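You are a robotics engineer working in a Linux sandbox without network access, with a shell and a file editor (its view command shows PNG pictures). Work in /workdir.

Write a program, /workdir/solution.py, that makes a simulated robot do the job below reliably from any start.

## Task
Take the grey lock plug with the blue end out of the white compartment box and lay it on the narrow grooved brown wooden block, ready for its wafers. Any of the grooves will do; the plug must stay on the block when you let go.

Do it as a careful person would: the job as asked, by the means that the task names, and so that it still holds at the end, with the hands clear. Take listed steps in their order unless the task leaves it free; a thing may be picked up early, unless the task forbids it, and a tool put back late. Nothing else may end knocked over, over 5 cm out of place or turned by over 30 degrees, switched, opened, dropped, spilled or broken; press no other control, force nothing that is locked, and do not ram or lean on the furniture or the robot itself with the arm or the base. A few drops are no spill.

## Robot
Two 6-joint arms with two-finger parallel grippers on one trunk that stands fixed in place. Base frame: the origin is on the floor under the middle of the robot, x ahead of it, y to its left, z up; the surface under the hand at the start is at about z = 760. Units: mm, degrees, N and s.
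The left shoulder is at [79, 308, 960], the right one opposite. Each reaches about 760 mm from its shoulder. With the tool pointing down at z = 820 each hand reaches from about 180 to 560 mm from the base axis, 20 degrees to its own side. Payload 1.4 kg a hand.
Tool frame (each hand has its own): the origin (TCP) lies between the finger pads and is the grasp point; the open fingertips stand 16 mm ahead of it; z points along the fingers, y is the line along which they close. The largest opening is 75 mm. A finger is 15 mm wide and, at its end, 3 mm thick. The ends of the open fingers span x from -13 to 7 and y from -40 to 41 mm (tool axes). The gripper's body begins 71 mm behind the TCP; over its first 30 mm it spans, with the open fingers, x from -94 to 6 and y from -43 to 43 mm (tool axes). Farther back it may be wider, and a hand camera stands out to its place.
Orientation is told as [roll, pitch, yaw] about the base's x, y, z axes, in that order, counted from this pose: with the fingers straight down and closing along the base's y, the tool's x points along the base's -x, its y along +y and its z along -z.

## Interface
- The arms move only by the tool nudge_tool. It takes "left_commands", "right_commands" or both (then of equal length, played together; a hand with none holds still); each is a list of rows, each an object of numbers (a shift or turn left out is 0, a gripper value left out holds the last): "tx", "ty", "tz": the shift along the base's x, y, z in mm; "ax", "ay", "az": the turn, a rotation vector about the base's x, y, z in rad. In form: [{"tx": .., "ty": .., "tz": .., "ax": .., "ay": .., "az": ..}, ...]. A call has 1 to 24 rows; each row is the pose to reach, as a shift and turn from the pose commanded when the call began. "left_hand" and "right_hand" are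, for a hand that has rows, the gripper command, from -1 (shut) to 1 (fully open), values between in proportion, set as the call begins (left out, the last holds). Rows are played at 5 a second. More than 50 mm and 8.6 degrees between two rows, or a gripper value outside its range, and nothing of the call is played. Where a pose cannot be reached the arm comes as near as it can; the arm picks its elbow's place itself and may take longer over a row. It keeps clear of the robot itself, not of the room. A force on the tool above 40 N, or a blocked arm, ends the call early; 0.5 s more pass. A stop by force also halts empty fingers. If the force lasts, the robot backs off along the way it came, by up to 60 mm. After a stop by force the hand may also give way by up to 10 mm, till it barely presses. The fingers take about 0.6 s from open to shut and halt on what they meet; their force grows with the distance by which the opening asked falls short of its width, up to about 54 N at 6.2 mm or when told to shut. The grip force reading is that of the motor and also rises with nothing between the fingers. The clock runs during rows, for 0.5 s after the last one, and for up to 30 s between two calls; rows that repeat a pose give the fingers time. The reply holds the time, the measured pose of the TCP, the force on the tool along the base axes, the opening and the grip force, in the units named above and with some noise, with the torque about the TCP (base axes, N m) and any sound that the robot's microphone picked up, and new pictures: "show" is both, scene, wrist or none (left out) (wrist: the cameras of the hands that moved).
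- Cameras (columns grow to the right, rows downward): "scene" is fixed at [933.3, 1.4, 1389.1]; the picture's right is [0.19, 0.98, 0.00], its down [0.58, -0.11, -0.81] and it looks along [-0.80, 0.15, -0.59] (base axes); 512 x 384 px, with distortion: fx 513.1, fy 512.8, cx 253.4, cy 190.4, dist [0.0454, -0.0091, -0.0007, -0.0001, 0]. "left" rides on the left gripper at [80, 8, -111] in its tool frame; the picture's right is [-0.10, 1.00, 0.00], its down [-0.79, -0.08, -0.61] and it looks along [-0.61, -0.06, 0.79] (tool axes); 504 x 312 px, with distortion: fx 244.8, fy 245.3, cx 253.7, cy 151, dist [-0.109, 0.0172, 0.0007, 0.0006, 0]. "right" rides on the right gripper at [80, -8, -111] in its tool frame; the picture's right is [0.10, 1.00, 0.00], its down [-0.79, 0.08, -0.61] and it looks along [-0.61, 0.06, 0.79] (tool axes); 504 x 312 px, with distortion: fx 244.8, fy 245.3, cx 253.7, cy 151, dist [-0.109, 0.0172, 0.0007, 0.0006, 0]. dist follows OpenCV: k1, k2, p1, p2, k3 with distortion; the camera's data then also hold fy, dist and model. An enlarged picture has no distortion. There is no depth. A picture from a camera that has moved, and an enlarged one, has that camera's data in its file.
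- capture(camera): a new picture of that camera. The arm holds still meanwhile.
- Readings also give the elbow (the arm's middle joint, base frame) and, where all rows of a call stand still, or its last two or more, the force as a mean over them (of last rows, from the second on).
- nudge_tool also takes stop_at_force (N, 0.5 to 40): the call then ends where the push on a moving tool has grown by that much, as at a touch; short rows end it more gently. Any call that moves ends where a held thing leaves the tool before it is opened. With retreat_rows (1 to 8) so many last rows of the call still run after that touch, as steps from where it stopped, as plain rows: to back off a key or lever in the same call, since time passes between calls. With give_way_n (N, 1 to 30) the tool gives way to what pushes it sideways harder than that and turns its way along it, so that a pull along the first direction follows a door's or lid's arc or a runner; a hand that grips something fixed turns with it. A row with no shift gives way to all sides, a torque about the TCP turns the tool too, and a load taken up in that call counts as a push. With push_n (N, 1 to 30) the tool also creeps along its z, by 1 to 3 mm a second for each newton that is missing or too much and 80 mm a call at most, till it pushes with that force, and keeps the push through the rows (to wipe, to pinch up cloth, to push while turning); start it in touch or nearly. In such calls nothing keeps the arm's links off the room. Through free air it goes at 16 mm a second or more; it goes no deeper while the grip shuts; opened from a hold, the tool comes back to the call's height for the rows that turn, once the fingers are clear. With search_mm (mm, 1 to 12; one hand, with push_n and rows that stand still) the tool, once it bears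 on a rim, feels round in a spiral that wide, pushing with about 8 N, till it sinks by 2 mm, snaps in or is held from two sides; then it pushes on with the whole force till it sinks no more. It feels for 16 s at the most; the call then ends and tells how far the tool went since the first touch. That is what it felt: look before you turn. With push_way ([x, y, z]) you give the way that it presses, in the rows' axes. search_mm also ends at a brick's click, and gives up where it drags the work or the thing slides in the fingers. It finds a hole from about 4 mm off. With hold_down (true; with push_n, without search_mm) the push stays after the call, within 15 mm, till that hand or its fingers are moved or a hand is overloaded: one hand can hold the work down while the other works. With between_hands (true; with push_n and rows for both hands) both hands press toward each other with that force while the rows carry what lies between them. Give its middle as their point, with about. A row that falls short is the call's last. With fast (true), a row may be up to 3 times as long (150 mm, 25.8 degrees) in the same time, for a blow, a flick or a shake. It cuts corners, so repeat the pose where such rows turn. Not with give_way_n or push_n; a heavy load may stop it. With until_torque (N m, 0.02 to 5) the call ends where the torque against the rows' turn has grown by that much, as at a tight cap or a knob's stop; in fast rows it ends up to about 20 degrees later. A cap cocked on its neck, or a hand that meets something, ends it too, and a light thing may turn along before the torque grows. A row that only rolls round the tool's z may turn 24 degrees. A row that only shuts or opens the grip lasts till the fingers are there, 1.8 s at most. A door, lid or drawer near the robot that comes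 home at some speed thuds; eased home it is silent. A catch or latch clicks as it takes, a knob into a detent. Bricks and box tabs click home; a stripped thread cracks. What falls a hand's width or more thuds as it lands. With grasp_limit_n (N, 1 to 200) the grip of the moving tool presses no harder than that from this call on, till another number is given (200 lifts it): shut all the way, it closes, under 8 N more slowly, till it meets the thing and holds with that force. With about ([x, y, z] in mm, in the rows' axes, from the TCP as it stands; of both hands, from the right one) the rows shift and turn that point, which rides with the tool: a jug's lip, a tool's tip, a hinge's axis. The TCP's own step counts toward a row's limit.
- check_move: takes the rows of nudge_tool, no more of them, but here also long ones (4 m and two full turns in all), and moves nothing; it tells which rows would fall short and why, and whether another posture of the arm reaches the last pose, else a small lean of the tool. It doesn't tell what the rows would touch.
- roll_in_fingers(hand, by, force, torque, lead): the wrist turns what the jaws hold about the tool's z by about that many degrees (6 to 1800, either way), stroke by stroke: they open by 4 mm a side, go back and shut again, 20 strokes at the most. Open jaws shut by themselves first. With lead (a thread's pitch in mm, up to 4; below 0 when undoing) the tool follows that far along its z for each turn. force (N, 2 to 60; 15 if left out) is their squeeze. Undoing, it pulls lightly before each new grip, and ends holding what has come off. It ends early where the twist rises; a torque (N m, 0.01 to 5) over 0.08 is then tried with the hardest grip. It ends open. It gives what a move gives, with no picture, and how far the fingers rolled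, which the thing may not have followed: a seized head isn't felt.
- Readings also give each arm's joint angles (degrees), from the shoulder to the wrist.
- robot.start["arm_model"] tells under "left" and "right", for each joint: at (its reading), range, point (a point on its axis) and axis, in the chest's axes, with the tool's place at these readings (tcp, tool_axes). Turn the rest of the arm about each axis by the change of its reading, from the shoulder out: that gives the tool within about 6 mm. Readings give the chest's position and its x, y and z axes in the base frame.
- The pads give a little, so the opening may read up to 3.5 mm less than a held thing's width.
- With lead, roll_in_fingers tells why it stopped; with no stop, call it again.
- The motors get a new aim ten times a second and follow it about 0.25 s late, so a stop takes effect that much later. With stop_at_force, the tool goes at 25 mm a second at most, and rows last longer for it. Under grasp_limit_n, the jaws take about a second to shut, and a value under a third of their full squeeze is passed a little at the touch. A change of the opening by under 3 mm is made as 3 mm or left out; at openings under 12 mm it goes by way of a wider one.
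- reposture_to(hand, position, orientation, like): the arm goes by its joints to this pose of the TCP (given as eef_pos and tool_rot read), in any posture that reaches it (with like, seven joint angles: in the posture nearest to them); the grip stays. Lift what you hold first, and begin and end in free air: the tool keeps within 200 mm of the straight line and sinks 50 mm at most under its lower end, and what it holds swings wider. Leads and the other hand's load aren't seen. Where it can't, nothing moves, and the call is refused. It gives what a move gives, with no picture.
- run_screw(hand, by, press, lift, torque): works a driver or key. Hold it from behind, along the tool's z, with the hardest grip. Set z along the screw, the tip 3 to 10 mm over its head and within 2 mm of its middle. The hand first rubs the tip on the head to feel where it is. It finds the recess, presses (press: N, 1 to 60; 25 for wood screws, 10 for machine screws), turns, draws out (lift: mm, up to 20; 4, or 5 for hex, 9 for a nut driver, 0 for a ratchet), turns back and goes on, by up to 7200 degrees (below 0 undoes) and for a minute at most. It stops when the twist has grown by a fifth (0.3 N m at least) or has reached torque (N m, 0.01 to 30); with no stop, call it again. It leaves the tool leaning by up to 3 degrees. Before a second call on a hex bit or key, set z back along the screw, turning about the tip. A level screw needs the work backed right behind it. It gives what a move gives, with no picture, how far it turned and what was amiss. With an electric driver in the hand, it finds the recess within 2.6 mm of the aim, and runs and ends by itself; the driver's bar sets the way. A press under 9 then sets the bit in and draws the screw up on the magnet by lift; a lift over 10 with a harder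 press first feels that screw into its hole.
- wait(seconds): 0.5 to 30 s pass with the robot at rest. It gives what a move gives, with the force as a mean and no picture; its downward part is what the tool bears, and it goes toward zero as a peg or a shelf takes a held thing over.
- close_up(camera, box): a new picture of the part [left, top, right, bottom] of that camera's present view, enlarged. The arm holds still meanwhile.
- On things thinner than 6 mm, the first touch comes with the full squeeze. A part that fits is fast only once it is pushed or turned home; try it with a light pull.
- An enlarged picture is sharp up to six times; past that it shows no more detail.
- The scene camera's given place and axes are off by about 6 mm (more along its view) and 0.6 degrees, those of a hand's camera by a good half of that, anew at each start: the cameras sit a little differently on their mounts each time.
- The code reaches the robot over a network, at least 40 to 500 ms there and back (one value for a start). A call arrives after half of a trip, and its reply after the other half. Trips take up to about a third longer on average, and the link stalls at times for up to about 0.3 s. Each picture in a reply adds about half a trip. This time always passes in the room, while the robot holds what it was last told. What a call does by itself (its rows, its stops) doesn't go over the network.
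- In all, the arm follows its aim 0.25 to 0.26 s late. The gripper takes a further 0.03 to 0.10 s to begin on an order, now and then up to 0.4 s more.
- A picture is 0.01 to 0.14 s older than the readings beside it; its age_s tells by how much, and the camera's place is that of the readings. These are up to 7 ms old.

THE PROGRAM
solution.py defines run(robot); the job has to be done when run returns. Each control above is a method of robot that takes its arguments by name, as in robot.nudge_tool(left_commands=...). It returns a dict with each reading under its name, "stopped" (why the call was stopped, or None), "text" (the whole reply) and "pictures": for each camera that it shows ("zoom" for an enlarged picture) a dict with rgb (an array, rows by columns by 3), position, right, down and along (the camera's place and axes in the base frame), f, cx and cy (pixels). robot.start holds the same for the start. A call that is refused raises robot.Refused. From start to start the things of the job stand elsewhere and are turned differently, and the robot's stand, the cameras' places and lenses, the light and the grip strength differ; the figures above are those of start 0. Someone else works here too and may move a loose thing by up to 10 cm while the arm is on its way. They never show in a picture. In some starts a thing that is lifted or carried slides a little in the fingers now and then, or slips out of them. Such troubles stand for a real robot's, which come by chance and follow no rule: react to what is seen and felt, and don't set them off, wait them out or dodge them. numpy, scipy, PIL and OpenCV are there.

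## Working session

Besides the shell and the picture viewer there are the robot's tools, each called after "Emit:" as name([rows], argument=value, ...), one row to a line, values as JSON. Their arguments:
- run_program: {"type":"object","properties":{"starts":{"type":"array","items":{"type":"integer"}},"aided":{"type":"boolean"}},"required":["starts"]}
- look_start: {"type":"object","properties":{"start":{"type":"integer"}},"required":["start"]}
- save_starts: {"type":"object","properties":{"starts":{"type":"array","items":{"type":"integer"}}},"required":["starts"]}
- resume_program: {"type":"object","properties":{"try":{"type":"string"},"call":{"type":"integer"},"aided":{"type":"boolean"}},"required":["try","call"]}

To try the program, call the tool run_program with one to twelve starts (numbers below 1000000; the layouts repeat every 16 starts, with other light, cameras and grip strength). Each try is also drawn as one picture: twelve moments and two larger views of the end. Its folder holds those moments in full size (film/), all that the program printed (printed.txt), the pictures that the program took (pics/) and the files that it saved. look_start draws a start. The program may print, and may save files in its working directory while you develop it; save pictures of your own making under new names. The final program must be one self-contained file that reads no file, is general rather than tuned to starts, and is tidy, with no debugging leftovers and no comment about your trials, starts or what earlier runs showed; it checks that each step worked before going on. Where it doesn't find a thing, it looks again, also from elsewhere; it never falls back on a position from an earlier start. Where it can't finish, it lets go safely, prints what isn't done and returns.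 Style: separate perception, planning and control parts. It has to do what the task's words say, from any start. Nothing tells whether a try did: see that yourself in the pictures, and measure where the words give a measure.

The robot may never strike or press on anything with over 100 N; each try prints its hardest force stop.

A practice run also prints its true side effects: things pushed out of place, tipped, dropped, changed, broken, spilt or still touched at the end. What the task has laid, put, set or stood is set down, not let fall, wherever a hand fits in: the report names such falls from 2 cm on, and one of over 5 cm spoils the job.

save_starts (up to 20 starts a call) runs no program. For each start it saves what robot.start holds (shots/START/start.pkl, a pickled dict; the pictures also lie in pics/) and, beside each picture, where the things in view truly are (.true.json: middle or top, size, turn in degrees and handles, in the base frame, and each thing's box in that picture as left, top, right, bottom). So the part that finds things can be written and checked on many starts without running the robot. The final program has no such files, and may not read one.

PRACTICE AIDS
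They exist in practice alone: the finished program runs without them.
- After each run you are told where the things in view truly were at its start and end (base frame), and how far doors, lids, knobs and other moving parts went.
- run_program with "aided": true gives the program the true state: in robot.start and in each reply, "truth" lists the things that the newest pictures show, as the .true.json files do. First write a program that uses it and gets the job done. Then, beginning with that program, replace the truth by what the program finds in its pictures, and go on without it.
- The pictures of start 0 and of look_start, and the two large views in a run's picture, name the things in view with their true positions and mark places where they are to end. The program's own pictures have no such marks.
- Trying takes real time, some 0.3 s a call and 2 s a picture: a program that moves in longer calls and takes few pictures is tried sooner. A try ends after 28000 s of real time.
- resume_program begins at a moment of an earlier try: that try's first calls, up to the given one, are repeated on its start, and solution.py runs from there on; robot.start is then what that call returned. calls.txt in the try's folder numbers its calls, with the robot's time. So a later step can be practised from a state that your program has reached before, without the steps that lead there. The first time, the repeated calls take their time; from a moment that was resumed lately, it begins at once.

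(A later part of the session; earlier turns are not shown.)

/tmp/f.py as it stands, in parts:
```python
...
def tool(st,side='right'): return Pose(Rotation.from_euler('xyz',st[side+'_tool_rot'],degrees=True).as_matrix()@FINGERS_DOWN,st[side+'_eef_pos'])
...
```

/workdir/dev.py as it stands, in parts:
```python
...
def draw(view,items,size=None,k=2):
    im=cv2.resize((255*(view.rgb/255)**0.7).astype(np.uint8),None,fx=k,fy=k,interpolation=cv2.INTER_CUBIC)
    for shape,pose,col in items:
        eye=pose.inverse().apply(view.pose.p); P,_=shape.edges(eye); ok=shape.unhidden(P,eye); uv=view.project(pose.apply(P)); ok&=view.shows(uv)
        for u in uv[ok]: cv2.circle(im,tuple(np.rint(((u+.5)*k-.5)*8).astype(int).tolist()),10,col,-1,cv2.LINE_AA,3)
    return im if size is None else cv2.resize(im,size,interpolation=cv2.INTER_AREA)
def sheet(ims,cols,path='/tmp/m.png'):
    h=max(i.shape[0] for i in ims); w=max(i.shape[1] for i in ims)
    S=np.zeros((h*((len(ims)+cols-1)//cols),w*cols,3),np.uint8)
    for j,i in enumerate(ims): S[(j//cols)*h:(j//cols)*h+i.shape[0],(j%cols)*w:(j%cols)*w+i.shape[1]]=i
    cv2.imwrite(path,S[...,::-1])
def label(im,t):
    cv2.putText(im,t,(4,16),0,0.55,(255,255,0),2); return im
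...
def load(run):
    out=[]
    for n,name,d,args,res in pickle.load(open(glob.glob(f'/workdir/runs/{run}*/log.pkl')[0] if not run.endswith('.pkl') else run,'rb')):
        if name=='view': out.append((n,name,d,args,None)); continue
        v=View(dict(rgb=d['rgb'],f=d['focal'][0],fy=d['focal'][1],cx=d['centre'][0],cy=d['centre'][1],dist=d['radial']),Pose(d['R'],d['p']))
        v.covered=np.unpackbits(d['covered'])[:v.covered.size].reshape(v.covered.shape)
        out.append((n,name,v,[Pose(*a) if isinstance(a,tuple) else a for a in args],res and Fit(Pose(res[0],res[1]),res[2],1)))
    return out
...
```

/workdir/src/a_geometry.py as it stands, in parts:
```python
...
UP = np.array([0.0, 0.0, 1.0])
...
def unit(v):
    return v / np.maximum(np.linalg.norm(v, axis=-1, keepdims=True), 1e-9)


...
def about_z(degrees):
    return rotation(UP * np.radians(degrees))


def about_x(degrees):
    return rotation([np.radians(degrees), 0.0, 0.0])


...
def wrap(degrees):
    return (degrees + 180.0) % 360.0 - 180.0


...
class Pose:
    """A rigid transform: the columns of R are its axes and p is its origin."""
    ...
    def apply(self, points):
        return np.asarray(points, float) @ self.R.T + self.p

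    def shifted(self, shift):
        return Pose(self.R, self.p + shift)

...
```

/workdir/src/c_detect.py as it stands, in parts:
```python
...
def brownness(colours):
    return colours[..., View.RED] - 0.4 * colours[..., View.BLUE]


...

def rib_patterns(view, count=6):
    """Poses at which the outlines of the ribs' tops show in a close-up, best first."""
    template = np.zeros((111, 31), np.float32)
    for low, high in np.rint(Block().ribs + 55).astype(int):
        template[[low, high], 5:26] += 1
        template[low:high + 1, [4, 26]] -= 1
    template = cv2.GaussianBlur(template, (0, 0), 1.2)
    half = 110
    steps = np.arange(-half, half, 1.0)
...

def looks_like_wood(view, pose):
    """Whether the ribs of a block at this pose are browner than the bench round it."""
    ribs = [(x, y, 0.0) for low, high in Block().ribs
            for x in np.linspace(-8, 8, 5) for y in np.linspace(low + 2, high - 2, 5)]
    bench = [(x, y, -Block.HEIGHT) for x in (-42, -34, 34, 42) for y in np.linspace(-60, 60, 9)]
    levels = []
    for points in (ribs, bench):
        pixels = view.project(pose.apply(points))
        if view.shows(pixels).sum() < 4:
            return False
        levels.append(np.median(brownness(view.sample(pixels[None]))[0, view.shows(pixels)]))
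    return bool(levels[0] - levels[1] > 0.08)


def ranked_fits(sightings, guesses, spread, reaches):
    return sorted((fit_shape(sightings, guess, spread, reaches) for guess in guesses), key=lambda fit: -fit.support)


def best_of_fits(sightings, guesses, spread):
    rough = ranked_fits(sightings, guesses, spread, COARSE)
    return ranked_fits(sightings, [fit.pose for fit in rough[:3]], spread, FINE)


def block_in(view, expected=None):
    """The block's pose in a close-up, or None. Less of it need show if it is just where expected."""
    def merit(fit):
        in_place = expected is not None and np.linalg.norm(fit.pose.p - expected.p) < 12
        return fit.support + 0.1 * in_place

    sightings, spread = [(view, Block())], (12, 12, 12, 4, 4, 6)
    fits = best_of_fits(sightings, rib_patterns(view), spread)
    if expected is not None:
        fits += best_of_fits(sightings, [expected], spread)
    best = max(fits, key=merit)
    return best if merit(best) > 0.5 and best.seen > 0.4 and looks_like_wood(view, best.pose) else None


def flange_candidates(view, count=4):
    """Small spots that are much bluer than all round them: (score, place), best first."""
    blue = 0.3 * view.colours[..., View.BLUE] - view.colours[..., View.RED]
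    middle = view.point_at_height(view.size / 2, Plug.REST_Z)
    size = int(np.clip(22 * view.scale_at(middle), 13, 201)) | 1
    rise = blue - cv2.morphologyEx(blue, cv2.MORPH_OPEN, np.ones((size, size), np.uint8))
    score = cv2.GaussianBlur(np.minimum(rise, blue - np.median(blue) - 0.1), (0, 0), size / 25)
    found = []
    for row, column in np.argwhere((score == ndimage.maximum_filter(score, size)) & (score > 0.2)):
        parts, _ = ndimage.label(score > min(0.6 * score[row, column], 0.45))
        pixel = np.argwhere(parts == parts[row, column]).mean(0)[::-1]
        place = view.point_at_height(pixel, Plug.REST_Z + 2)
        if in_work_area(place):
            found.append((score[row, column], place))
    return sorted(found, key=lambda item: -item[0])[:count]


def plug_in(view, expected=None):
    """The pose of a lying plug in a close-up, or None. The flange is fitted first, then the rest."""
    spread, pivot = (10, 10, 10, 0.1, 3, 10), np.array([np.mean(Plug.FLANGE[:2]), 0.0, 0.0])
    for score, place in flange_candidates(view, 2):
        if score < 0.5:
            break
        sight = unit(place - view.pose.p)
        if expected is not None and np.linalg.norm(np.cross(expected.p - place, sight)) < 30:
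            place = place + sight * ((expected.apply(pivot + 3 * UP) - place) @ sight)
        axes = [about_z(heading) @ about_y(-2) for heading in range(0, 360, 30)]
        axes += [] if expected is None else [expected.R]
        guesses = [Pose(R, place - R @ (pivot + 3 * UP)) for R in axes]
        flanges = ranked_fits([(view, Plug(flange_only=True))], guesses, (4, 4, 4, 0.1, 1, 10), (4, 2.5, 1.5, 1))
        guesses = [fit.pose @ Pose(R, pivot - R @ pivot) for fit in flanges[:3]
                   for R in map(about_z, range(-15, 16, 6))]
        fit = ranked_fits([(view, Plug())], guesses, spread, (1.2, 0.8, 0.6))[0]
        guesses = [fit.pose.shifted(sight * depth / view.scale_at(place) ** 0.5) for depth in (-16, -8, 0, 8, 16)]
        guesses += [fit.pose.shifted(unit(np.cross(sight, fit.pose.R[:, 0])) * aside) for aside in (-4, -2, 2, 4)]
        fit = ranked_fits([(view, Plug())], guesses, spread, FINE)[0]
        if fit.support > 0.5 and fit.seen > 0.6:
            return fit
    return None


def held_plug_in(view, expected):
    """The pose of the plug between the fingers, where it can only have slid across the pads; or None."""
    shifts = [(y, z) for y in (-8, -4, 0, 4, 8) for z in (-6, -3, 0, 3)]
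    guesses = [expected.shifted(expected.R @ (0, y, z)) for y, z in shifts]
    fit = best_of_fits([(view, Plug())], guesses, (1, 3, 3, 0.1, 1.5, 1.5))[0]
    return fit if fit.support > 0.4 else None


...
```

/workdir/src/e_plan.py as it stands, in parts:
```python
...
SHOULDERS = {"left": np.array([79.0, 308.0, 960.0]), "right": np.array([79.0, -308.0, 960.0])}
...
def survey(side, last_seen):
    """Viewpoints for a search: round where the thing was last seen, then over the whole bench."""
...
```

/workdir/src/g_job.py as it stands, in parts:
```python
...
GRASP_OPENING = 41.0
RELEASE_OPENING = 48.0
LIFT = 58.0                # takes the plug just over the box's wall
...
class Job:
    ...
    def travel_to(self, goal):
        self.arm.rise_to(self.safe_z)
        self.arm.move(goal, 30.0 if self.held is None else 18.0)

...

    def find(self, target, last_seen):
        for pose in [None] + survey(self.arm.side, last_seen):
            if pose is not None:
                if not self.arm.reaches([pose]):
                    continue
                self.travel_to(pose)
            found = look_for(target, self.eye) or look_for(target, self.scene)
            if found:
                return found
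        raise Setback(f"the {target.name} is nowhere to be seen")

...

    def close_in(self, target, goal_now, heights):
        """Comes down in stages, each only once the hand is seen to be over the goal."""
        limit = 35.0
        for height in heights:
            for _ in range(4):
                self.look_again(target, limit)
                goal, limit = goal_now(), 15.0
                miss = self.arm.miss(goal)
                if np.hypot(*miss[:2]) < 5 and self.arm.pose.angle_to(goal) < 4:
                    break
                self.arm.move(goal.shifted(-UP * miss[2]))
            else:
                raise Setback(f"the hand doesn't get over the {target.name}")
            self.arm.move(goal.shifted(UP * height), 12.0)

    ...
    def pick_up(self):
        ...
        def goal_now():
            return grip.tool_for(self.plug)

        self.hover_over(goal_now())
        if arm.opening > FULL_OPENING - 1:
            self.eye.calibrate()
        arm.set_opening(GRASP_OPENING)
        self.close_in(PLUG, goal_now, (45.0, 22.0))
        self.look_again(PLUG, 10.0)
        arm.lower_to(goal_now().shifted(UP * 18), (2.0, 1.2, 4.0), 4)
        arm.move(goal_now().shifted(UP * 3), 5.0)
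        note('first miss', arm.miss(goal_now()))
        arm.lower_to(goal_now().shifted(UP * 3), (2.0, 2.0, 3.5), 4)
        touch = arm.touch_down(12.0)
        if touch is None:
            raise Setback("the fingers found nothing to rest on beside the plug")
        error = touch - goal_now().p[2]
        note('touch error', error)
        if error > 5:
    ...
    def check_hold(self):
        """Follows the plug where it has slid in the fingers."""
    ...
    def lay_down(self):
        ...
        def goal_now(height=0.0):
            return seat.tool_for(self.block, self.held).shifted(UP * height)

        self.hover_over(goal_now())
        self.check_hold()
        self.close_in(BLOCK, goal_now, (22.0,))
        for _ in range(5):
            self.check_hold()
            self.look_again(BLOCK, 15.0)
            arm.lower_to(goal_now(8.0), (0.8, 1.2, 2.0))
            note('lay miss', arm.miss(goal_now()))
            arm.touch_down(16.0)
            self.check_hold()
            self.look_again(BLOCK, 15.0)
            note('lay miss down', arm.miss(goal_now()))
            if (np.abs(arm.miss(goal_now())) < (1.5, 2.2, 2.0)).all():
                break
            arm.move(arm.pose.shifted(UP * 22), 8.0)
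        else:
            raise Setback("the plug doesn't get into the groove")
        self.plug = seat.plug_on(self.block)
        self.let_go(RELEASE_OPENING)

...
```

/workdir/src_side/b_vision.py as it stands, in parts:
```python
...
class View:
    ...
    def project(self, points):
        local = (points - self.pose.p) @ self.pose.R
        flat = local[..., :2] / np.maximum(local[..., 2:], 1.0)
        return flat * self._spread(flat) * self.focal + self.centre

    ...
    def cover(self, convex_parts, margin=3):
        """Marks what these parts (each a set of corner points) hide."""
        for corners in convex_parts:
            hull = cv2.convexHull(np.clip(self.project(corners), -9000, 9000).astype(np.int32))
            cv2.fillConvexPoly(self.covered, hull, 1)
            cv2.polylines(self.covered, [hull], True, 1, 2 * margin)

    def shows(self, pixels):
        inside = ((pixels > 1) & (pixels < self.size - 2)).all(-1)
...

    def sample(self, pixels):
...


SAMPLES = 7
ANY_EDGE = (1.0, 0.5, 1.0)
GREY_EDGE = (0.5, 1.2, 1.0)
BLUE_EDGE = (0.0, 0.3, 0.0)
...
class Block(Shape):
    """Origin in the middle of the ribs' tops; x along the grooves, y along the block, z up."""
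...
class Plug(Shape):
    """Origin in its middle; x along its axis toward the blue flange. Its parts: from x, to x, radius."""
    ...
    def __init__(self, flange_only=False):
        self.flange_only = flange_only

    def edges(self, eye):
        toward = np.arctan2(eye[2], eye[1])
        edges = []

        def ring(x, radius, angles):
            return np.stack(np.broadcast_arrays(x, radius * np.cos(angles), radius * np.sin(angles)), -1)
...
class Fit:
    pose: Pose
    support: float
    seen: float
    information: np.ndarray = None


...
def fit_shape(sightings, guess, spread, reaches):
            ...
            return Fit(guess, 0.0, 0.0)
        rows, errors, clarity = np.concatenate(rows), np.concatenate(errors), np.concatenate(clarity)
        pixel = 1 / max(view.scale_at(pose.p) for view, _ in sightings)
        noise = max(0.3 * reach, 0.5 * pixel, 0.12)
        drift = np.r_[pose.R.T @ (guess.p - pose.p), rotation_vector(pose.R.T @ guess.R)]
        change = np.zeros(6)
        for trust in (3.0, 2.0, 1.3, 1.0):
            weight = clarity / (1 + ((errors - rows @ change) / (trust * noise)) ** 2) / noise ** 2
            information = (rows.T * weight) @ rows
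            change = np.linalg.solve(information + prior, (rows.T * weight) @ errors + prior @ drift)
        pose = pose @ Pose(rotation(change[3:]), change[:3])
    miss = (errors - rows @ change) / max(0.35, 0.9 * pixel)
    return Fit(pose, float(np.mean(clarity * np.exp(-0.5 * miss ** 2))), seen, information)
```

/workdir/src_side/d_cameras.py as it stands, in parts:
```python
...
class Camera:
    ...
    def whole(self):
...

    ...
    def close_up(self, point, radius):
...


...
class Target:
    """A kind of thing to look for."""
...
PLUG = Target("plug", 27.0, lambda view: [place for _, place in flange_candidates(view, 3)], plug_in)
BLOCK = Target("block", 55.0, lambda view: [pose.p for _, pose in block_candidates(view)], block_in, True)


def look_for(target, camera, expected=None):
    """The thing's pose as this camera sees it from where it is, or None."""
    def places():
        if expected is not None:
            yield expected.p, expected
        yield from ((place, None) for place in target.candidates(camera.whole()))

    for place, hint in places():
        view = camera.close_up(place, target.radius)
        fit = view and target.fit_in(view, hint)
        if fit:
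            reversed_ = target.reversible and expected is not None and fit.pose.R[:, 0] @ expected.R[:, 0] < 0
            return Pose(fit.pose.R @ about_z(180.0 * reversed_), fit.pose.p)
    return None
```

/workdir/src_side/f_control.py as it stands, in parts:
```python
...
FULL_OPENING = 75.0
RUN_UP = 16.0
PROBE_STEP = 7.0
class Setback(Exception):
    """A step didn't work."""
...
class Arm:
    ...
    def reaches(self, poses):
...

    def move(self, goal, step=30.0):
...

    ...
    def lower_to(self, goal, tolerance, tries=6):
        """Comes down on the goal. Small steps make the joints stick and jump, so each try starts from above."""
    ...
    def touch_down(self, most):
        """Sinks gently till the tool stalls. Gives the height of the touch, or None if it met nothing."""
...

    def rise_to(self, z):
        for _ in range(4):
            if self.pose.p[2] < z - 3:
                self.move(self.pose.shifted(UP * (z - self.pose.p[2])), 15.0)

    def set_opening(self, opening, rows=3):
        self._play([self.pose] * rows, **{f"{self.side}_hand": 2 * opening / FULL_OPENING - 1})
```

```bash
cd /workdir; python - <<'E'
s=open('src/b_vision.py').read()
s=s.replace('''    pose: Pose
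    support: float
    seen: float
    information: np.ndarray = None
''','''    """support: how well the visible edges match, from 0 to 1. seen: the share of the edges that is in view."""

    pose: Pose
    support: float
    seen: float

    @property
    def merit(self):
        return (self.support - CHANCE_SUPPORT) * self.seen
''')
s=s.replace("SAMPLES = 7\n","SAMPLES = 7\nCHANCE_SUPPORT = 0.25\n")
s=s.replace("** 2))), seen, information)","** 2))), seen)")
s=s.replace('''            information = (rows.T * weight) @ rows
            change = np.linalg.solve(information + prior, (rows.T * weight) @ errors + prior @ drift)''','''            change = np.linalg.solve((rows.T * weight) @ rows + prior, (rows.T * weight) @ errors + prior @ drift)''')
s=s.replace('''        self.flange_only = flange_only

''','''        self.flange_only = flange_only

    def hull(self):
        ends, radius = (self.STUB[0], self.FLANGE[1]), self.FLANGE[2]
        return np.array([about_x(angle) @ (x, radius, 0.0) for x in ends for angle in range(0, 360, 45)])

''')
open('src/b_vision.py','w').write(s)

s=open('src/c_detect.py').read()
s=s.replace("        axes += [] if expected is None else [expected.R]\n","")
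s=s.replace("key=lambda fit: -fit.support)","key=lambda fit: -fit.merit)")
s=s.replace("def rib_patterns(view, count=6)","def rib_patterns(view, count=9)")
a=s.index('def looks_like_wood'); b=s.index('def ranked_fits')
s=s[:a]+'''def looks_like_wood(view, pose):
    """Whether a block at this pose is browner than the bench round it, glare and shadows apart."""
    top = [(x, y, -3.0) for x in np.linspace(-8, 8, 5) for y in np.linspace(-48, 48, 25)]
    bench = [(x, y, -Block.HEIGHT) for x in (-42, -34, 34, 42) for y in np.linspace(-60, 60, 9)]
    levels = []
    for points, percent in ((top, 65), (bench, 50)):
        pixels = view.project(pose.apply(points))
        if view.shows(pixels).sum() < 4:
            return False
        levels.append(np.percentile(brownness(view.sample(pixels[None]))[0, view.shows(pixels)], percent))
    return bool(levels[0] - levels[1] > 0.1)


'''+s[b:]
a=s.index('def block_in'); b=s.index('def flange_candidates')
s=s[:a]+'''def block_in(view, expected=None):
    """The block's pose in a close-up, or None. Less of it need show if it is just where expected."""
    sightings, spread = [(view, Block())], (12, 12, 12, 4, 4, 6)
    fit = best_of_fits(sightings, rib_patterns(view), spread)[0]
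    guesses = [fit.pose.shifted(fit.pose.R[:, 1] * Block.PITCH * grooves) for grooves in (-2, -1, 0, 1, 2)]
    fit = best_of_fits(sightings, guesses + ([] if expected is None else [expected]), spread)[0]
    in_place = expected is not None and np.linalg.norm(fit.pose.p - expected.p) < 12
    found = fit.support > (0.4 if in_place else 0.5) and fit.seen > 0.35
    return fit if found and looks_like_wood(view, fit.pose) else None


'''+s[b:]
s=s.replace("(1, 3, 3, 0.1, 1.5, 1.5))[0]","(1, 3, 3, 0.02, 0.02, 0.02))[0]")
open('src/c_detect.py','w').write(s)

s=open('src/d_cameras.py').read()
s=s.replace('Target("block", 55.0','Target("block", 66.0')
a=s.index('def look_for')
s=s[:a]+'''def look_at(target, camera, place, expected=None, hidden_by=()):
    """The thing's pose in a close-up of this place, or None."""
    view = camera.close_up(place, target.radius)
    if view is None:
        return None
    view.cover(hidden_by)
    fit = target.fit_in(view, expected)
    if fit is None:
        return None
    turned_round = target.reversible and expected is not None and fit.pose.R[:, 0] @ expected.R[:, 0] < 0
    return Pose(fit.pose.R @ about_z(180.0 * turned_round), fit.pose.p)


def look_for(target, camera, expected=None, hidden_by=()):
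    """The thing's pose if this camera sees it anywhere from where it is, or None."""
    def places():
        if expected is not None:
            yield expected.p
        yield from target.candidates(camera.whole())

    for place in places():
        pose = look_at(target, camera, place, expected, hidden_by)
        if pose is not None and np.linalg.norm(pose.p - place) > 0.5 * target.radius:
            pose = look_at(target, camera, pose.p, pose, hidden_by)
        if pose is not None:
            return pose
    return None


'''
open('src/d_cameras.py','w').write(s)

s=open('src/f_control.py').read()
s=s.replace("RUN_UP = 16.0","RUN_UP = 24.0")
s=s.replace('''    def rise_to(self, z):
        for _ in range(4):
            if self.pose.p[2] < z - 3:
                self.move(self.pose.shifted(UP * (z - self.pose.p[2])), 15.0)
''','''    def rise_to(self, z):
        """Goes straight up. The joints' friction draws a rising hand inward, so it aims a little outward."""
        goal = Pose(self.pose.R, (*self.pose.p[:2], z))
        lead = unit((goal.p - SHOULDERS[self.side]) * (1, 1, 0)) * 3.0
        for _ in range(4):
            if self.pose.p[2] < z - 3:
                self.move(goal.shifted(lead), 15.0)
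                goal, lead = Pose(self.pose.R, (*self.pose.p[:2], z)), np.zeros(3)
''')
open('src/f_control.py','w').write(s)

s=open('src/g_job.py').read()
s=s.replace("RELEASE_OPENING = 48.0","RELEASE_OPENING = 50.0")
a=s.index("    def find("); b=s.index("    def close_in")
s=s[:a]+'''    def in_front_of(self, target):
        """What hides a part of the thing, besides the hand itself."""
        if target is PLUG or self.held is None:
            return []
        return [(self.arm.pose @ self.held).apply(Plug().hull())]

    def find(self, target, last_seen):
        for pose in [None] + survey(self.arm.side, last_seen):
            if pose is not None:
                if not self.arm.reaches([pose]):
                    continue
                self.travel_to(pose)
            found = look_for(target, self.eye, None, self.in_front_of(target)) or look_for(target, self.scene)
            if found:
                return found
        raise Setback(f"the {target.name} is nowhere to be seen")

    def look_again(self, target, limit):
        """Updates a thing's place from the hand's camera; it must still be about where it was."""
        before = getattr(self, target.name)
        now = look_for(target, self.eye, before, self.in_front_of(target))
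        if now is None:
            setattr(self, target.name, self.find(target, before))
            raise Setback(f"lost sight of the {target.name}")
        setattr(self, target.name, now)
        if np.linalg.norm((now.p - before.p)[:2]) > limit or abs(wrap(now.heading - before.heading)) > 20:
            raise Setback(f"the {target.name} has moved")

    def glance_at(self, target):
        """Refines a thing's place from close by, where it may well be hidden."""
        before = getattr(self, target.name)
        now = look_at(target, self.eye, before.p, before, self.in_front_of(target))
        if now is not None and np.linalg.norm(now.p - before.p) < 8:
            setattr(self, target.name, now)

'''+s[b:]
s=s.replace('''        self.look_again(PLUG, 10.0)
        arm.lower_to(goal_now().shifted(UP * 18), (2.0, 1.2, 4.0), 4)
''','''        self.glance_at(PLUG)
        arm.lower_to(goal_now().shifted(UP * 22), (3.0, 2.5, 10.0), 4)
''')
s=s.replace('''            arm.touch_down(16.0)
            self.check_hold()
            self.look_again(BLOCK, 15.0)
''','''            arm.touch_down(16.0)
            self.check_hold()
            self.glance_at(BLOCK)
''')
s=s.replace("            arm.move(arm.pose.shifted(UP * 22), 8.0)\n","            arm.rise_to(arm.pose.p[2] + 22)\n")
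open('src/g_job.py','w').write(s)
s=open('dev.py').read()
open('dev.py','w').write(s)
E
./build.sh; cat > /tmp/b6.py <<'E'
exec(open('/workdir/dev.py').read())
from multiprocessing import Pool
cv2.setNumThreads(1)
items=[]
for r in ('013_start17','013_start28','014_start30','015_start24','015_start19'):
    L=load(r); k=0
    for n,name,v,args,fit in L:
        if name=='view': tool=Pose(args[0],args[1]); op=args[4]
        if name=='block':
            if r[:3]=='015' and v.pose.p[2]<1100 and op<36: v.cover([(tool@Pose(about_z(90),(0,0,13.6))).apply(Plug().hull())])
            k+=1
            if k<45: items.append((r,n,v,args[0] if args else None,fit))
def work(i): return block_in(items[i][2],items[i][3])
with Pool(2) as p: R=p.map(work,range(len(items)))
ims=[]
for (r,n,v,e,f0),f in zip(items,R):
    if (f0 is None)!=(f is None) or (f and np.linalg.norm(f.pose.p-f0.pose.p)>3):
        ims.append(label(draw(v,[(Block(),f.pose,(0,255,0))] if f else [],(280,180)),f'{r[-2:]} {n} '+(f'{f.support:.2f} {f.seen:.2f}' if f else 'None')))
print(len(items),len(ims)); sheet(ims[:56],7)
E
OMP_NUM_THREADS=1 python /tmp/b6.py
```

```text
1198 solution.py
158 48
```

View /tmp/m.png

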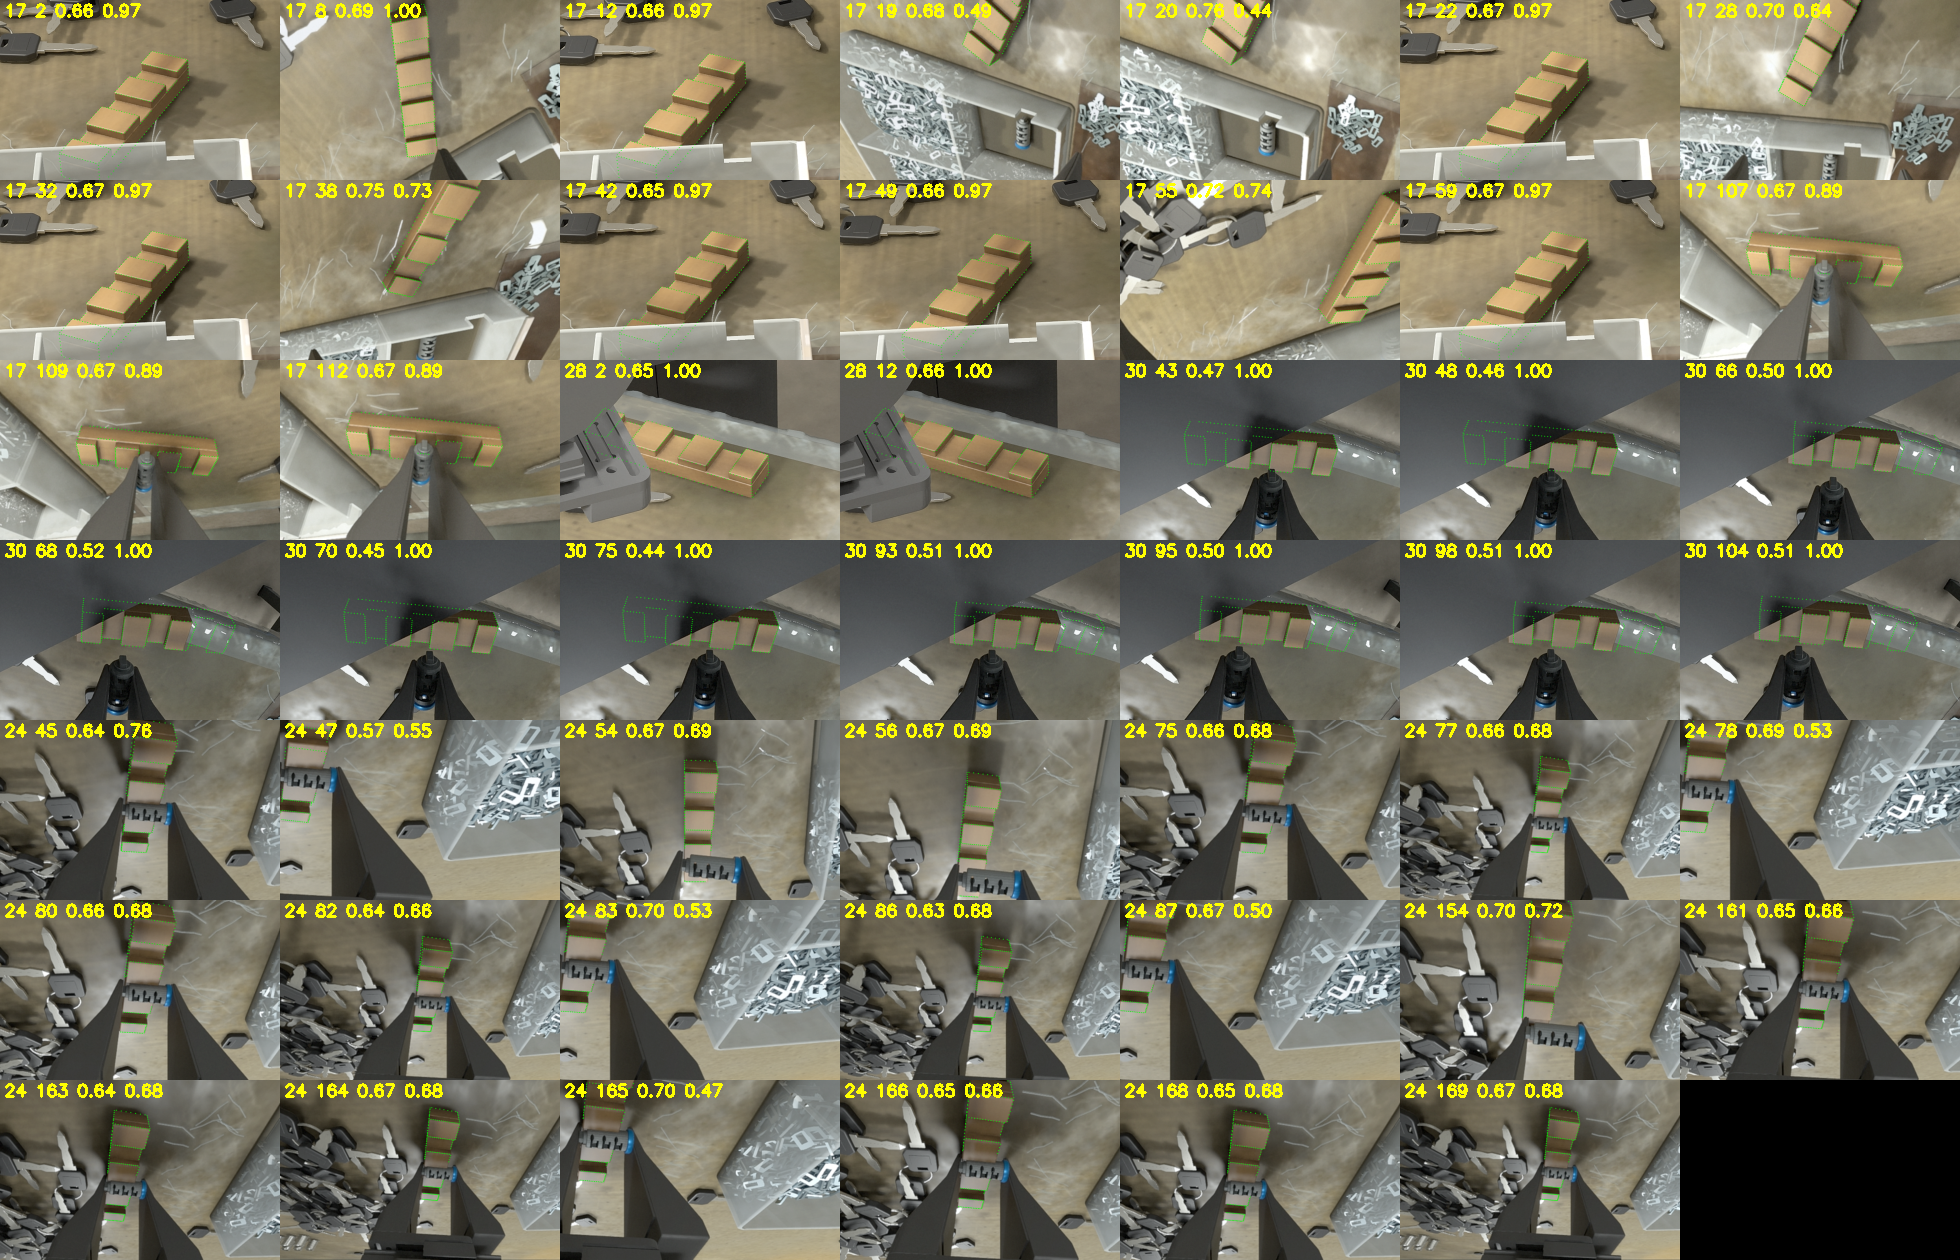

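```bash
cd /workdir && wc -l src/*.py && cat src/g_job.py
```

```text
   89 src/a_geometry.py
  297 src/b_vision.py
  190 src/c_detect.py
  109 src/d_cameras.py
  120 src/e_plan.py
   93 src/f_control.py
  252 src/g_job.py
 1150 total
# ---------------------------------------------------------------------------
# The job
# ---------------------------------------------------------------------------

ROUNDS = 10
GRASP_OPENING = 41.0
RELEASE_OPENING = 50.0
LIFT = 58.0                # takes the plug just over the box's wall
CLEAR_Z = 900.0


class Job:
    def __init__(self, robot):
        self.robot = robot
        self.scene = Camera(robot, "scene")
        self.plug = self.block = None   # where they were last seen
        self.held = None                # the plug's pose in the tool frame
        self.taken_at = None
        self.safe_z = TRAVEL_Z
        self.choose_arm()

    # -- getting ready ------------------------------------------------------

    def choose_arm(self):
        self.plug, self.block = look_for(PLUG, self.scene), look_for(BLOCK, self.scene)
        working, idle = arms_for([thing.p for thing in (self.plug, self.block) if thing is not None])
        self.arm, self.idle = Arm(self.robot, working), Arm(self.robot, idle)
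        self.eye = HandCamera(self.robot, self.arm)

    def make_room(self):
        shoulder, pose = SHOULDERS[self.idle.side], self.idle.pose
        if pose.p[1] / shoulder[1] < 1.1:
            self.idle.move(Pose(pose.R, shoulder * (1, 1.25, 1) + (190, 0, 15)), 40.0)

    def calibrate(self):
        if self.arm.opening < FULL_OPENING - 1:
            self.arm.set_opening(FULL_OPENING, 5)
        for pose in survey(self.arm.side, None):
            if self.eye.calibrate():
                return
            self.travel_to(pose)
        raise Setback("the hand's camera can't make out the fingers")

    # -- moving about and looking -------------------------------------------

    def travel_to(self, goal):
        self.arm.rise_to(self.safe_z)
        self.arm.move(goal, 30.0 if self.held is None else 18.0)

    def hover_over(self, goal):
        self.travel_to(Pose(goal.R, (*goal.p[:2], self.safe_z)))

    def in_front_of(self, target):
        """What hides a part of the thing, besides the hand itself."""
        if target is PLUG or self.held is None:
            return []
        return [(self.arm.pose @ self.held).apply(Plug().hull())]

    def find(self, target, last_seen):
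        for pose in [None] + survey(self.arm.side, last_seen):
            if pose is not None:
                if not self.arm.reaches([pose]):
                    continue
                self.travel_to(pose)
            found = look_for(target, self.eye, None, self.in_front_of(target)) or look_for(target, self.scene)
            if found:
                return found
        raise Setback(f"the {target.name} is nowhere to be seen")

    def look_again(self, target, limit):
        """Updates a thing's place from the hand's camera; it must still be about where it was."""
        before = getattr(self, target.name)
        now = look_for(target, self.eye, before, self.in_front_of(target))
        if now is None:
            setattr(self, target.name, self.find(target, before))
            raise Setback(f"lost sight of the {target.name}")
        setattr(self, target.name, now)
        if np.linalg.norm((now.p - before.p)[:2]) > limit or abs(wrap(now.heading - before.heading)) > 20:
            raise Setback(f"the {target.name} has moved")

    def glance_at(self, target):
        """Refines a thing's place from close by, where it may well be hidden."""
        before = getattr(self, target.name)
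        now = look_at(target, self.eye, before.p, before, self.in_front_of(target))
        if now is not None and np.linalg.norm(now.p - before.p) < 8:
            setattr(self, target.name, now)

    def close_in(self, target, goal_now, heights):
        """Comes down in stages, each only once the hand is seen to be over the goal."""
        limit = 35.0
        for height in heights:
            for _ in range(4):
                self.look_again(target, limit)
                goal, limit = goal_now(), 15.0
                miss = self.arm.miss(goal)
                if np.hypot(*miss[:2]) < 5 and self.arm.pose.angle_to(goal) < 4:
                    break
                self.arm.move(goal.shifted(-UP * miss[2]))
            else:
                raise Setback(f"the hand doesn't get over the {target.name}")
            self.arm.move(goal.shifted(UP * height), 12.0)

    # -- the steps ----------------------------------------------------------

    def plug_is_seated(self):
        if self.block is not None and np.linalg.norm(self.plug.p - self.block.p) > 160:
            return False
        plug, block = look_for(PLUG, self.eye, self.plug), look_for(BLOCK, self.eye, self.block)
        self.plug, self.block = plug or self.plug, block or self.block
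        return plug is not None and block is not None and lies_in_groove(plug, block)

    def pick_up(self):
        arm = self.arm
        grip = first_in_reach(arm, grips(), lambda grip: grip.tool_for(self.plug))
        note('grip', grip)
        if grip is None:
            raise Setback("the plug is out of reach")

        def goal_now():
            return grip.tool_for(self.plug)

        self.hover_over(goal_now())
        if arm.opening > FULL_OPENING - 1:
            self.eye.calibrate()
        arm.set_opening(GRASP_OPENING)
        self.close_in(PLUG, goal_now, (45.0, 22.0))
        self.glance_at(PLUG)
        arm.lower_to(goal_now().shifted(UP * 22), (3.0, 2.5, 10.0), 4)
        arm.move(goal_now().shifted(UP * 3), 5.0)
        note('first miss', arm.miss(goal_now()))
        arm.lower_to(goal_now().shifted(UP * 3), (2.0, 2.0, 3.5), 4)
        touch = arm.touch_down(12.0)
        if touch is None:
            raise Setback("the fingers found nothing to rest on beside the plug")
        error = touch - goal_now().p[2]
        note('touch error', error)
        if error > 5:
            raise Setback("something is in the way of the fingers")
        self.plug = self.plug.shifted(UP * error)
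        note('grasp miss', arm.miss(goal_now()))
        self.taken_at = arm.pose
        arm.set_opening(0.0, 5)
        if not self.grips_plug():
            arm.set_opening(GRASP_OPENING)
            raise Setback("the fingers missed the plug")
        held = arm.pose.inverse() @ self.plug
        along = np.array([0.0, np.sign(held.R[1, 0]), 0.0])
        self.held = Pose(np.column_stack([along] * 3), held.p * (1, 0, 1)).rolled_like(held)
        note('held', self.held)
        self.safe_z = min(arm.pose.p[2] + LIFT, TRAVEL_Z)
        arm.rise_to(self.safe_z)

    def grips_plug(self):
        return 28.0 < self.arm.opening < 36.0

    def check_hold(self):
        """Follows the plug where it has slid in the fingers."""
        if not self.grips_plug():
            raise Setback("the plug slipped out")
        view = self.eye.close_up(self.arm.pose.apply(self.held.p), 20.0)
        fit = held_plug_in(view, self.arm.pose @ self.held)
        if fit:
            self.held = (self.arm.pose.inverse() @ fit.pose).rolled_like(self.held)
        note('held', self.held)

    def lay_down(self):
        arm = self.arm
        self.check_hold()
        seat = first_in_reach(arm, seats(), lambda seat: seat.tool_for(self.block, self.held))
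        note('seat', seat)
        if seat is None:
            raise Setback("the block is out of reach")

        def goal_now(height=0.0):
            return seat.tool_for(self.block, self.held).shifted(UP * height)

        self.hover_over(goal_now())
        self.check_hold()
        self.close_in(BLOCK, goal_now, (22.0,))
        for _ in range(5):
            self.check_hold()
            self.look_again(BLOCK, 15.0)
            arm.lower_to(goal_now(8.0), (0.8, 1.2, 2.0))
            note('lay miss', arm.miss(goal_now()))
            arm.touch_down(16.0)
            self.check_hold()
            self.glance_at(BLOCK)
            note('lay miss down', arm.miss(goal_now()))
            if (np.abs(arm.miss(goal_now())) < (1.5, 2.2, 2.0)).all():
                break
            arm.rise_to(arm.pose.p[2] + 22)
        else:
            raise Setback("the plug doesn't get into the groove")
        self.plug = seat.plug_on(self.block)
        self.let_go(RELEASE_OPENING)

    def let_go(self, opening):
        self.held, self.safe_z = None, TRAVEL_Z
        self.arm.set_opening(opening)
        self.arm.rise_to(self.arm.pose.p[2] + 35)

    def recover(self):
        if self.held is not None and not self.grips_plug():
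            self.plug = self.arm.pose @ self.held
            self.plug = self.plug.shifted(UP * (Plug.REST_Z - self.plug.p[2]))
            self.held, self.safe_z = None, TRAVEL_Z
            self.arm.set_opening(GRASP_OPENING)
        self.arm.rise_to(self.safe_z)

    def do(self):
        self.make_room()
        self.calibrate()
        self.block = self.block or self.find(BLOCK, None)
        for round_ in range(ROUNDS):
            try:
                if round_:
                    self.recover()
                if self.held is None:
                    if round_ or self.plug is None:
                        self.plug = self.find(PLUG, self.plug)
                    if round_ and self.plug_is_seated():
                        return
                    self.pick_up()
                self.lay_down()
                if self.plug_is_seated():
                    return
                raise Setback("the plug doesn't lie in a groove")
            except Setback as setback:
                note('SETBACK', setback)
                last = setback
        raise last

    def withdraw(self):
        """Leaves the hand empty and clear; a plug that it still holds goes back where it came from."""
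        self.recover()
        if self.held is not None:
            self.hover_over(self.taken_at)
            self.arm.move(self.taken_at.shifted(UP * 6), 8.0)
            self.arm.touch_down(15.0)
            self.let_go(GRASP_OPENING)
        self.arm.rise_to(CLEAR_Z)


def run(robot):
    job = Job(robot)
    for step, trouble in ((job.do, "The plug has not been laid on the block"), (job.withdraw, "The hand is not clear")):
        try:
            step()
        except (Setback, robot.Refused) as setback:
            print(f"{trouble}: {setback}.")
```

```bash
cd /workdir && cat src/e_plan.py src/f_control.py && cat build.sh summ.sh show.sh
```

```text
# ---------------------------------------------------------------------------
# Planning
# ---------------------------------------------------------------------------

SHOULDERS = {"left": np.array([79.0, 308.0, 960.0]), "right": np.array([79.0, -308.0, 960.0])}
EASY_REACH = 550.0         # from the shoulder, with the fingers down
MAX_TWIST = 125.0          # of the wrist, either way from pointing straight out
TRAVEL_Z = 850.0           # the fingertips clear the box's walls

# The plug is held by its two ends, so that the fingers straddle the block and can set it right down.
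# The fingers' backs slant, so the hand leans toward its camera to fit between the box's walls.
LEAN = 12.0
GRIP_POINT = np.array([-1.0, 0.0, 13.5])   # where the plug's axis is to meet the pads, in the tool frame
SEAT_X = 1.3                               # the plug lies off the block's middle so that the flange overhangs


def arms_for(places):
    """The working arm and the idle one: the right works unless that is a stretch and the left is nearer."""
    right, left = (max([np.linalg.norm((place - SHOULDERS[side])[:2]) for place in places], default=0.0)
                   for side in ("right", "left"))
    return ("right", "left") if right < max(left, EASY_REACH) else ("left", "right")


def hand_heading(tool):
    """The direction, seen from above, in which the hand's camera looks."""
    return wrap(tool.heading + 180.0)


def twist(side, tool):
    return wrap(hand_heading(tool) - bearing(tool.p - SHOULDERS[side]))


def attitude(heading, lean):
    return about_z(heading) @ about_y(-lean) @ FINGERS_DOWN


def path(side, start, goal, step):
    """Poses along a straight line, eased at both ends, with the wrist turning through its middle."""
    outward = [bearing(pose.p - SHOULDERS[side]) for pose in (start, goal)]
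    turn = twist(side, goal) - twist(side, start) + wrap(outward[1] - outward[0])
    unturned = Pose(about_z(-turn) @ goal.R, goal.p)
    length = max(np.linalg.norm(goal.p - start.p) / step, (abs(turn) + start.angle_to(unturned)) / 6.5)
    shares = np.linspace(0, 1, int(1.2 * length) + 2)[1:]
    shares -= 0.2 * np.sin(2 * np.pi * shares) / (2 * np.pi)
    between = [start.toward(unturned, share) for share in shares]
    return [Pose(about_z(turn * share) @ pose.R, pose.p) for share, pose in zip(shares, between)]


@dataclass
class Grip:
    """A way to take the lying plug: from which side the camera looks, and how the hand leans."""

    side: float
    lean: float
    pitch: float

    def tool_for(self, plug):
        R = plug.R @ about_y(self.pitch) @ attitude(self.side, self.lean)
        return Pose(R, plug.p - R @ GRIP_POINT)


@dataclass
class Seat:
    """A way to lay the plug: which groove, which way round, and how far off level the hand may hold it."""

    groove: float
    flipped: bool
    pitch: float
    roll: float

    def plug_on(self, block):
        R = about_z(180.0 * self.flipped)
        return block @ Pose(R, R @ (SEAT_X, 0.0, 0.0) + (0.0, self.groove, Plug.BODY[2] - Block.GROOVE_DEPTH))

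    def tool_for(self, block, held):
        return self.plug_on(block) @ Pose(about_y(self.pitch) @ about_x(self.roll), np.zeros(3)) @ held.inverse()


def grips():
    tilts = ((LEAN, 0), (LEAN, -3), (LEAN, 3), (LEAN, -6), (LEAN, 6), (LEAN + 10, 0), (LEAN + 10, -6), (LEAN + 10, 6))
    return [Grip(side, lean, pitch) for lean, pitch in tilts for side in (-90, 90)]


def seats():
    tilts = ((0, 0), (0, -8), (0, 8), (4, 0), (-4, 0), (0, -15), (0, 15), (6, -12), (6, 12), (-6, -12), (-6, 12))
    return [Seat(groove, flipped, pitch, roll) for pitch, roll in tilts
            for groove in (0.0, -Block.PITCH, Block.PITCH) for flipped in (False, True)]


def first_in_reach(arm, options, tool_for):
    """The first option whose pose the arm reaches from above, with room to spare if any has that."""
    posed = [(option, tool_for(option)) for option in options]
    for spare in (12.0, 4.0, 0.0):
        for option, tool in posed:
            if abs(twist(arm.side, tool)) > MAX_TWIST - 2 * spare:
                continue
            outward = unit((tool.p - SHOULDERS[arm.side]) * (1, 1, 0))
            shifts = (UP * (TRAVEL_Z - tool.p[2]), outward * spare, (-spare, 0.0, 0.0))
            if arm.reaches([tool.shifted(shift) for shift in shifts]):
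                return option
    return None


def viewpoint(side, place, height=890.0):
    """A pose from which the hand's camera looks down on this place, ahead of the fingers."""
    outward = unit((place - SHOULDERS[side]) * (1, 1, 0))
    distance = np.clip(np.linalg.norm((place - SHOULDERS[side])[:2]) + 15, 290, 430)
    position = SHOULDERS[side] + outward * distance
    return Pose(attitude(bearing(outward), 5.0), (max(position[0], 250.0), position[1], height))


def survey(side, last_seen):
    """Viewpoints for a search: round where the thing was last seen, then over the whole bench."""
    places = [] if last_seen is None else [last_seen.p + (x, y, 0) for x, y in ((0, 0), (50, 40), (-40, -50))]
    sign = np.sign(SHOULDERS[side][1])
    places += [np.array([x, y * sign, BENCH_Z]) for x, y in
               ((300, -60), (420, 0), (460, 150), (420, 330), (280, 300), (280, 120))]
    return [viewpoint(side, place) for place in places]


# ---------------------------------------------------------------------------
# Control
# ---------------------------------------------------------------------------

FULL_OPENING = 75.0
RUN_UP = 24.0
PROBE_STEP = 7.0


class Setback(Exception):
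    """A step didn't work."""


def tool_pose(reply, side):
    turn = Rotation.from_euler("xyz", reply[f"{side}_tool_rot"], degrees=True).as_matrix()
    return Pose(turn @ FINGERS_DOWN, reply[f"{side}_eef_pos"])


class Arm:
    """One arm. Every move is told as the way from the measured pose, which cancels sag and friction."""

    def __init__(self, robot, side):
        self.robot, self.side = robot, side
        self._read(robot.start)

    def _read(self, reply):
        self.pose = tool_pose(reply, self.side)
        self.opening = reply[f"{self.side}_opening"]
        self.force = np.array(reply[f"{self.side}_force"], float)

    def _rows(self, poses):
        steps = [np.r_[pose.p - self.pose.p, rotation_vector(pose.R @ self.pose.R.T)] for pose in poses]
        names = ("tx", "ty", "tz", "ax", "ay", "az")
        return {f"{self.side}_commands": [dict(zip(names, step.tolist())) for step in steps]}

    def _play(self, poses, **options):
        reply = self.robot.nudge_tool(**self._rows(poses), **options)
        self._read(reply)
        if reply["stopped"]:
            raise Setback(f"the arm was stopped ({reply['stopped']})")

    def reaches(self, poses):
        lead_in = path(self.side, self.pose, poses[0], 100.0)[3:-1:4]
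        return "fall short" not in self.robot.check_move(**self._rows(lead_in + poses))["text"]

    def move(self, goal, step=30.0):
        for _ in range(3):
            poses = path(self.side, self.pose, goal, step)
            self._play(poses[:24])
            if len(poses) <= 24:
                break

    def miss(self, goal):
        """How far the goal is off: along the hand's heading, across it, and up."""
        return (goal.p - self.pose.p) @ about_z(hand_heading(goal))

    def lower_to(self, goal, tolerance, tries=6):
        """Comes down on the goal. Small steps make the joints stick and jump, so each try starts from above."""
        for _ in range(tries):
            if (np.abs(self.miss(goal)) <= tolerance).all() and self.pose.angle_to(goal) < 1.5:
                return True
            R = goal.R if self.pose.angle_to(goal) > 1.0 else self.pose.R
            above = Pose(R, goal.p + UP * RUN_UP)
            self._play(path(self.side, self.pose, above, 12.0)[-20:]
                       + [Pose(R, goal.p + UP * RUN_UP * share) for share in (1.0, 0.6, 0.25, 0.0)])
        return bool((np.abs(self.miss(goal)) <= tolerance).all())

    def touch_down(self, most):
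        """Sinks gently till the tool stalls. Gives the height of the touch, or None if it met nothing."""
        top, asked = self.pose.p[2], 0.0
        while top - self.pose.p[2] < most:
            before = self.pose.p[2]
            self.move(self.pose.shifted(-UP * PROBE_STEP), 4.0)
            asked += PROBE_STEP
            if before - self.pose.p[2] < 0.3 * PROBE_STEP:
                touch = self.pose.p[2]
                self.move(self.pose.shifted(UP * (asked - (top - touch))))
                return touch
        return None

    def rise_to(self, z):
        """Goes straight up. The joints' friction draws a rising hand inward, so it aims a little outward."""
        goal = Pose(self.pose.R, (*self.pose.p[:2], z))
        lead = unit((goal.p - SHOULDERS[self.side]) * (1, 1, 0)) * 3.0
        for _ in range(4):
            if self.pose.p[2] < z - 3:
                self.move(goal.shifted(lead), 15.0)
                goal, lead = Pose(self.pose.R, (*self.pose.p[:2], z)), np.zeros(3)

    def set_opening(self, opening, rows=3):
        self._play([self.pose] * rows, **{f"{self.side}_hand": 2 * opening / FULL_OPENING - 1})


#!/bin/bash
cd /workdir; cat src/*.py > solution.py
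[ "$1" = final ] || cat hook.py >> solution.py
python -c "import ast;ast.parse(open('/workdir/solution.py').read())" && wc -l solution.py
#!/bin/bash
for d in /workdir/runs/$1_start*; do echo "== $(basename $d) calls $(tail -1 $d/log.txt | cut -d']' -f1)"; grep -E "SETBACK|first miss|grasp miss|grip |touch error|lay miss|seat |Error|SHORT|None" $d/log.txt | sed 's/Seat(groove=//;s/flipped=//;s/pitch=//;s/roll=//' | cut -c1-130 | tr '\n' '|' | cut -c1-${2:-700}; echo; done
#!/bin/bash
# show.sh run from to
awk -v a=$2 -v b=$3 '{n=substr($1,2)+0; if(n<a||n>b)next} /true grooved/{k=$5$6$7$8; if(k==p)next; p=k} /true lock/{k2=$5$6$7$8$9; if(k2==p2)next; p2=k2} {print}' /workdir/runs/$1/log.txt | sed 's/, /,/g;s/  */ /g;s/right_hand//' | cut -c1-150
```

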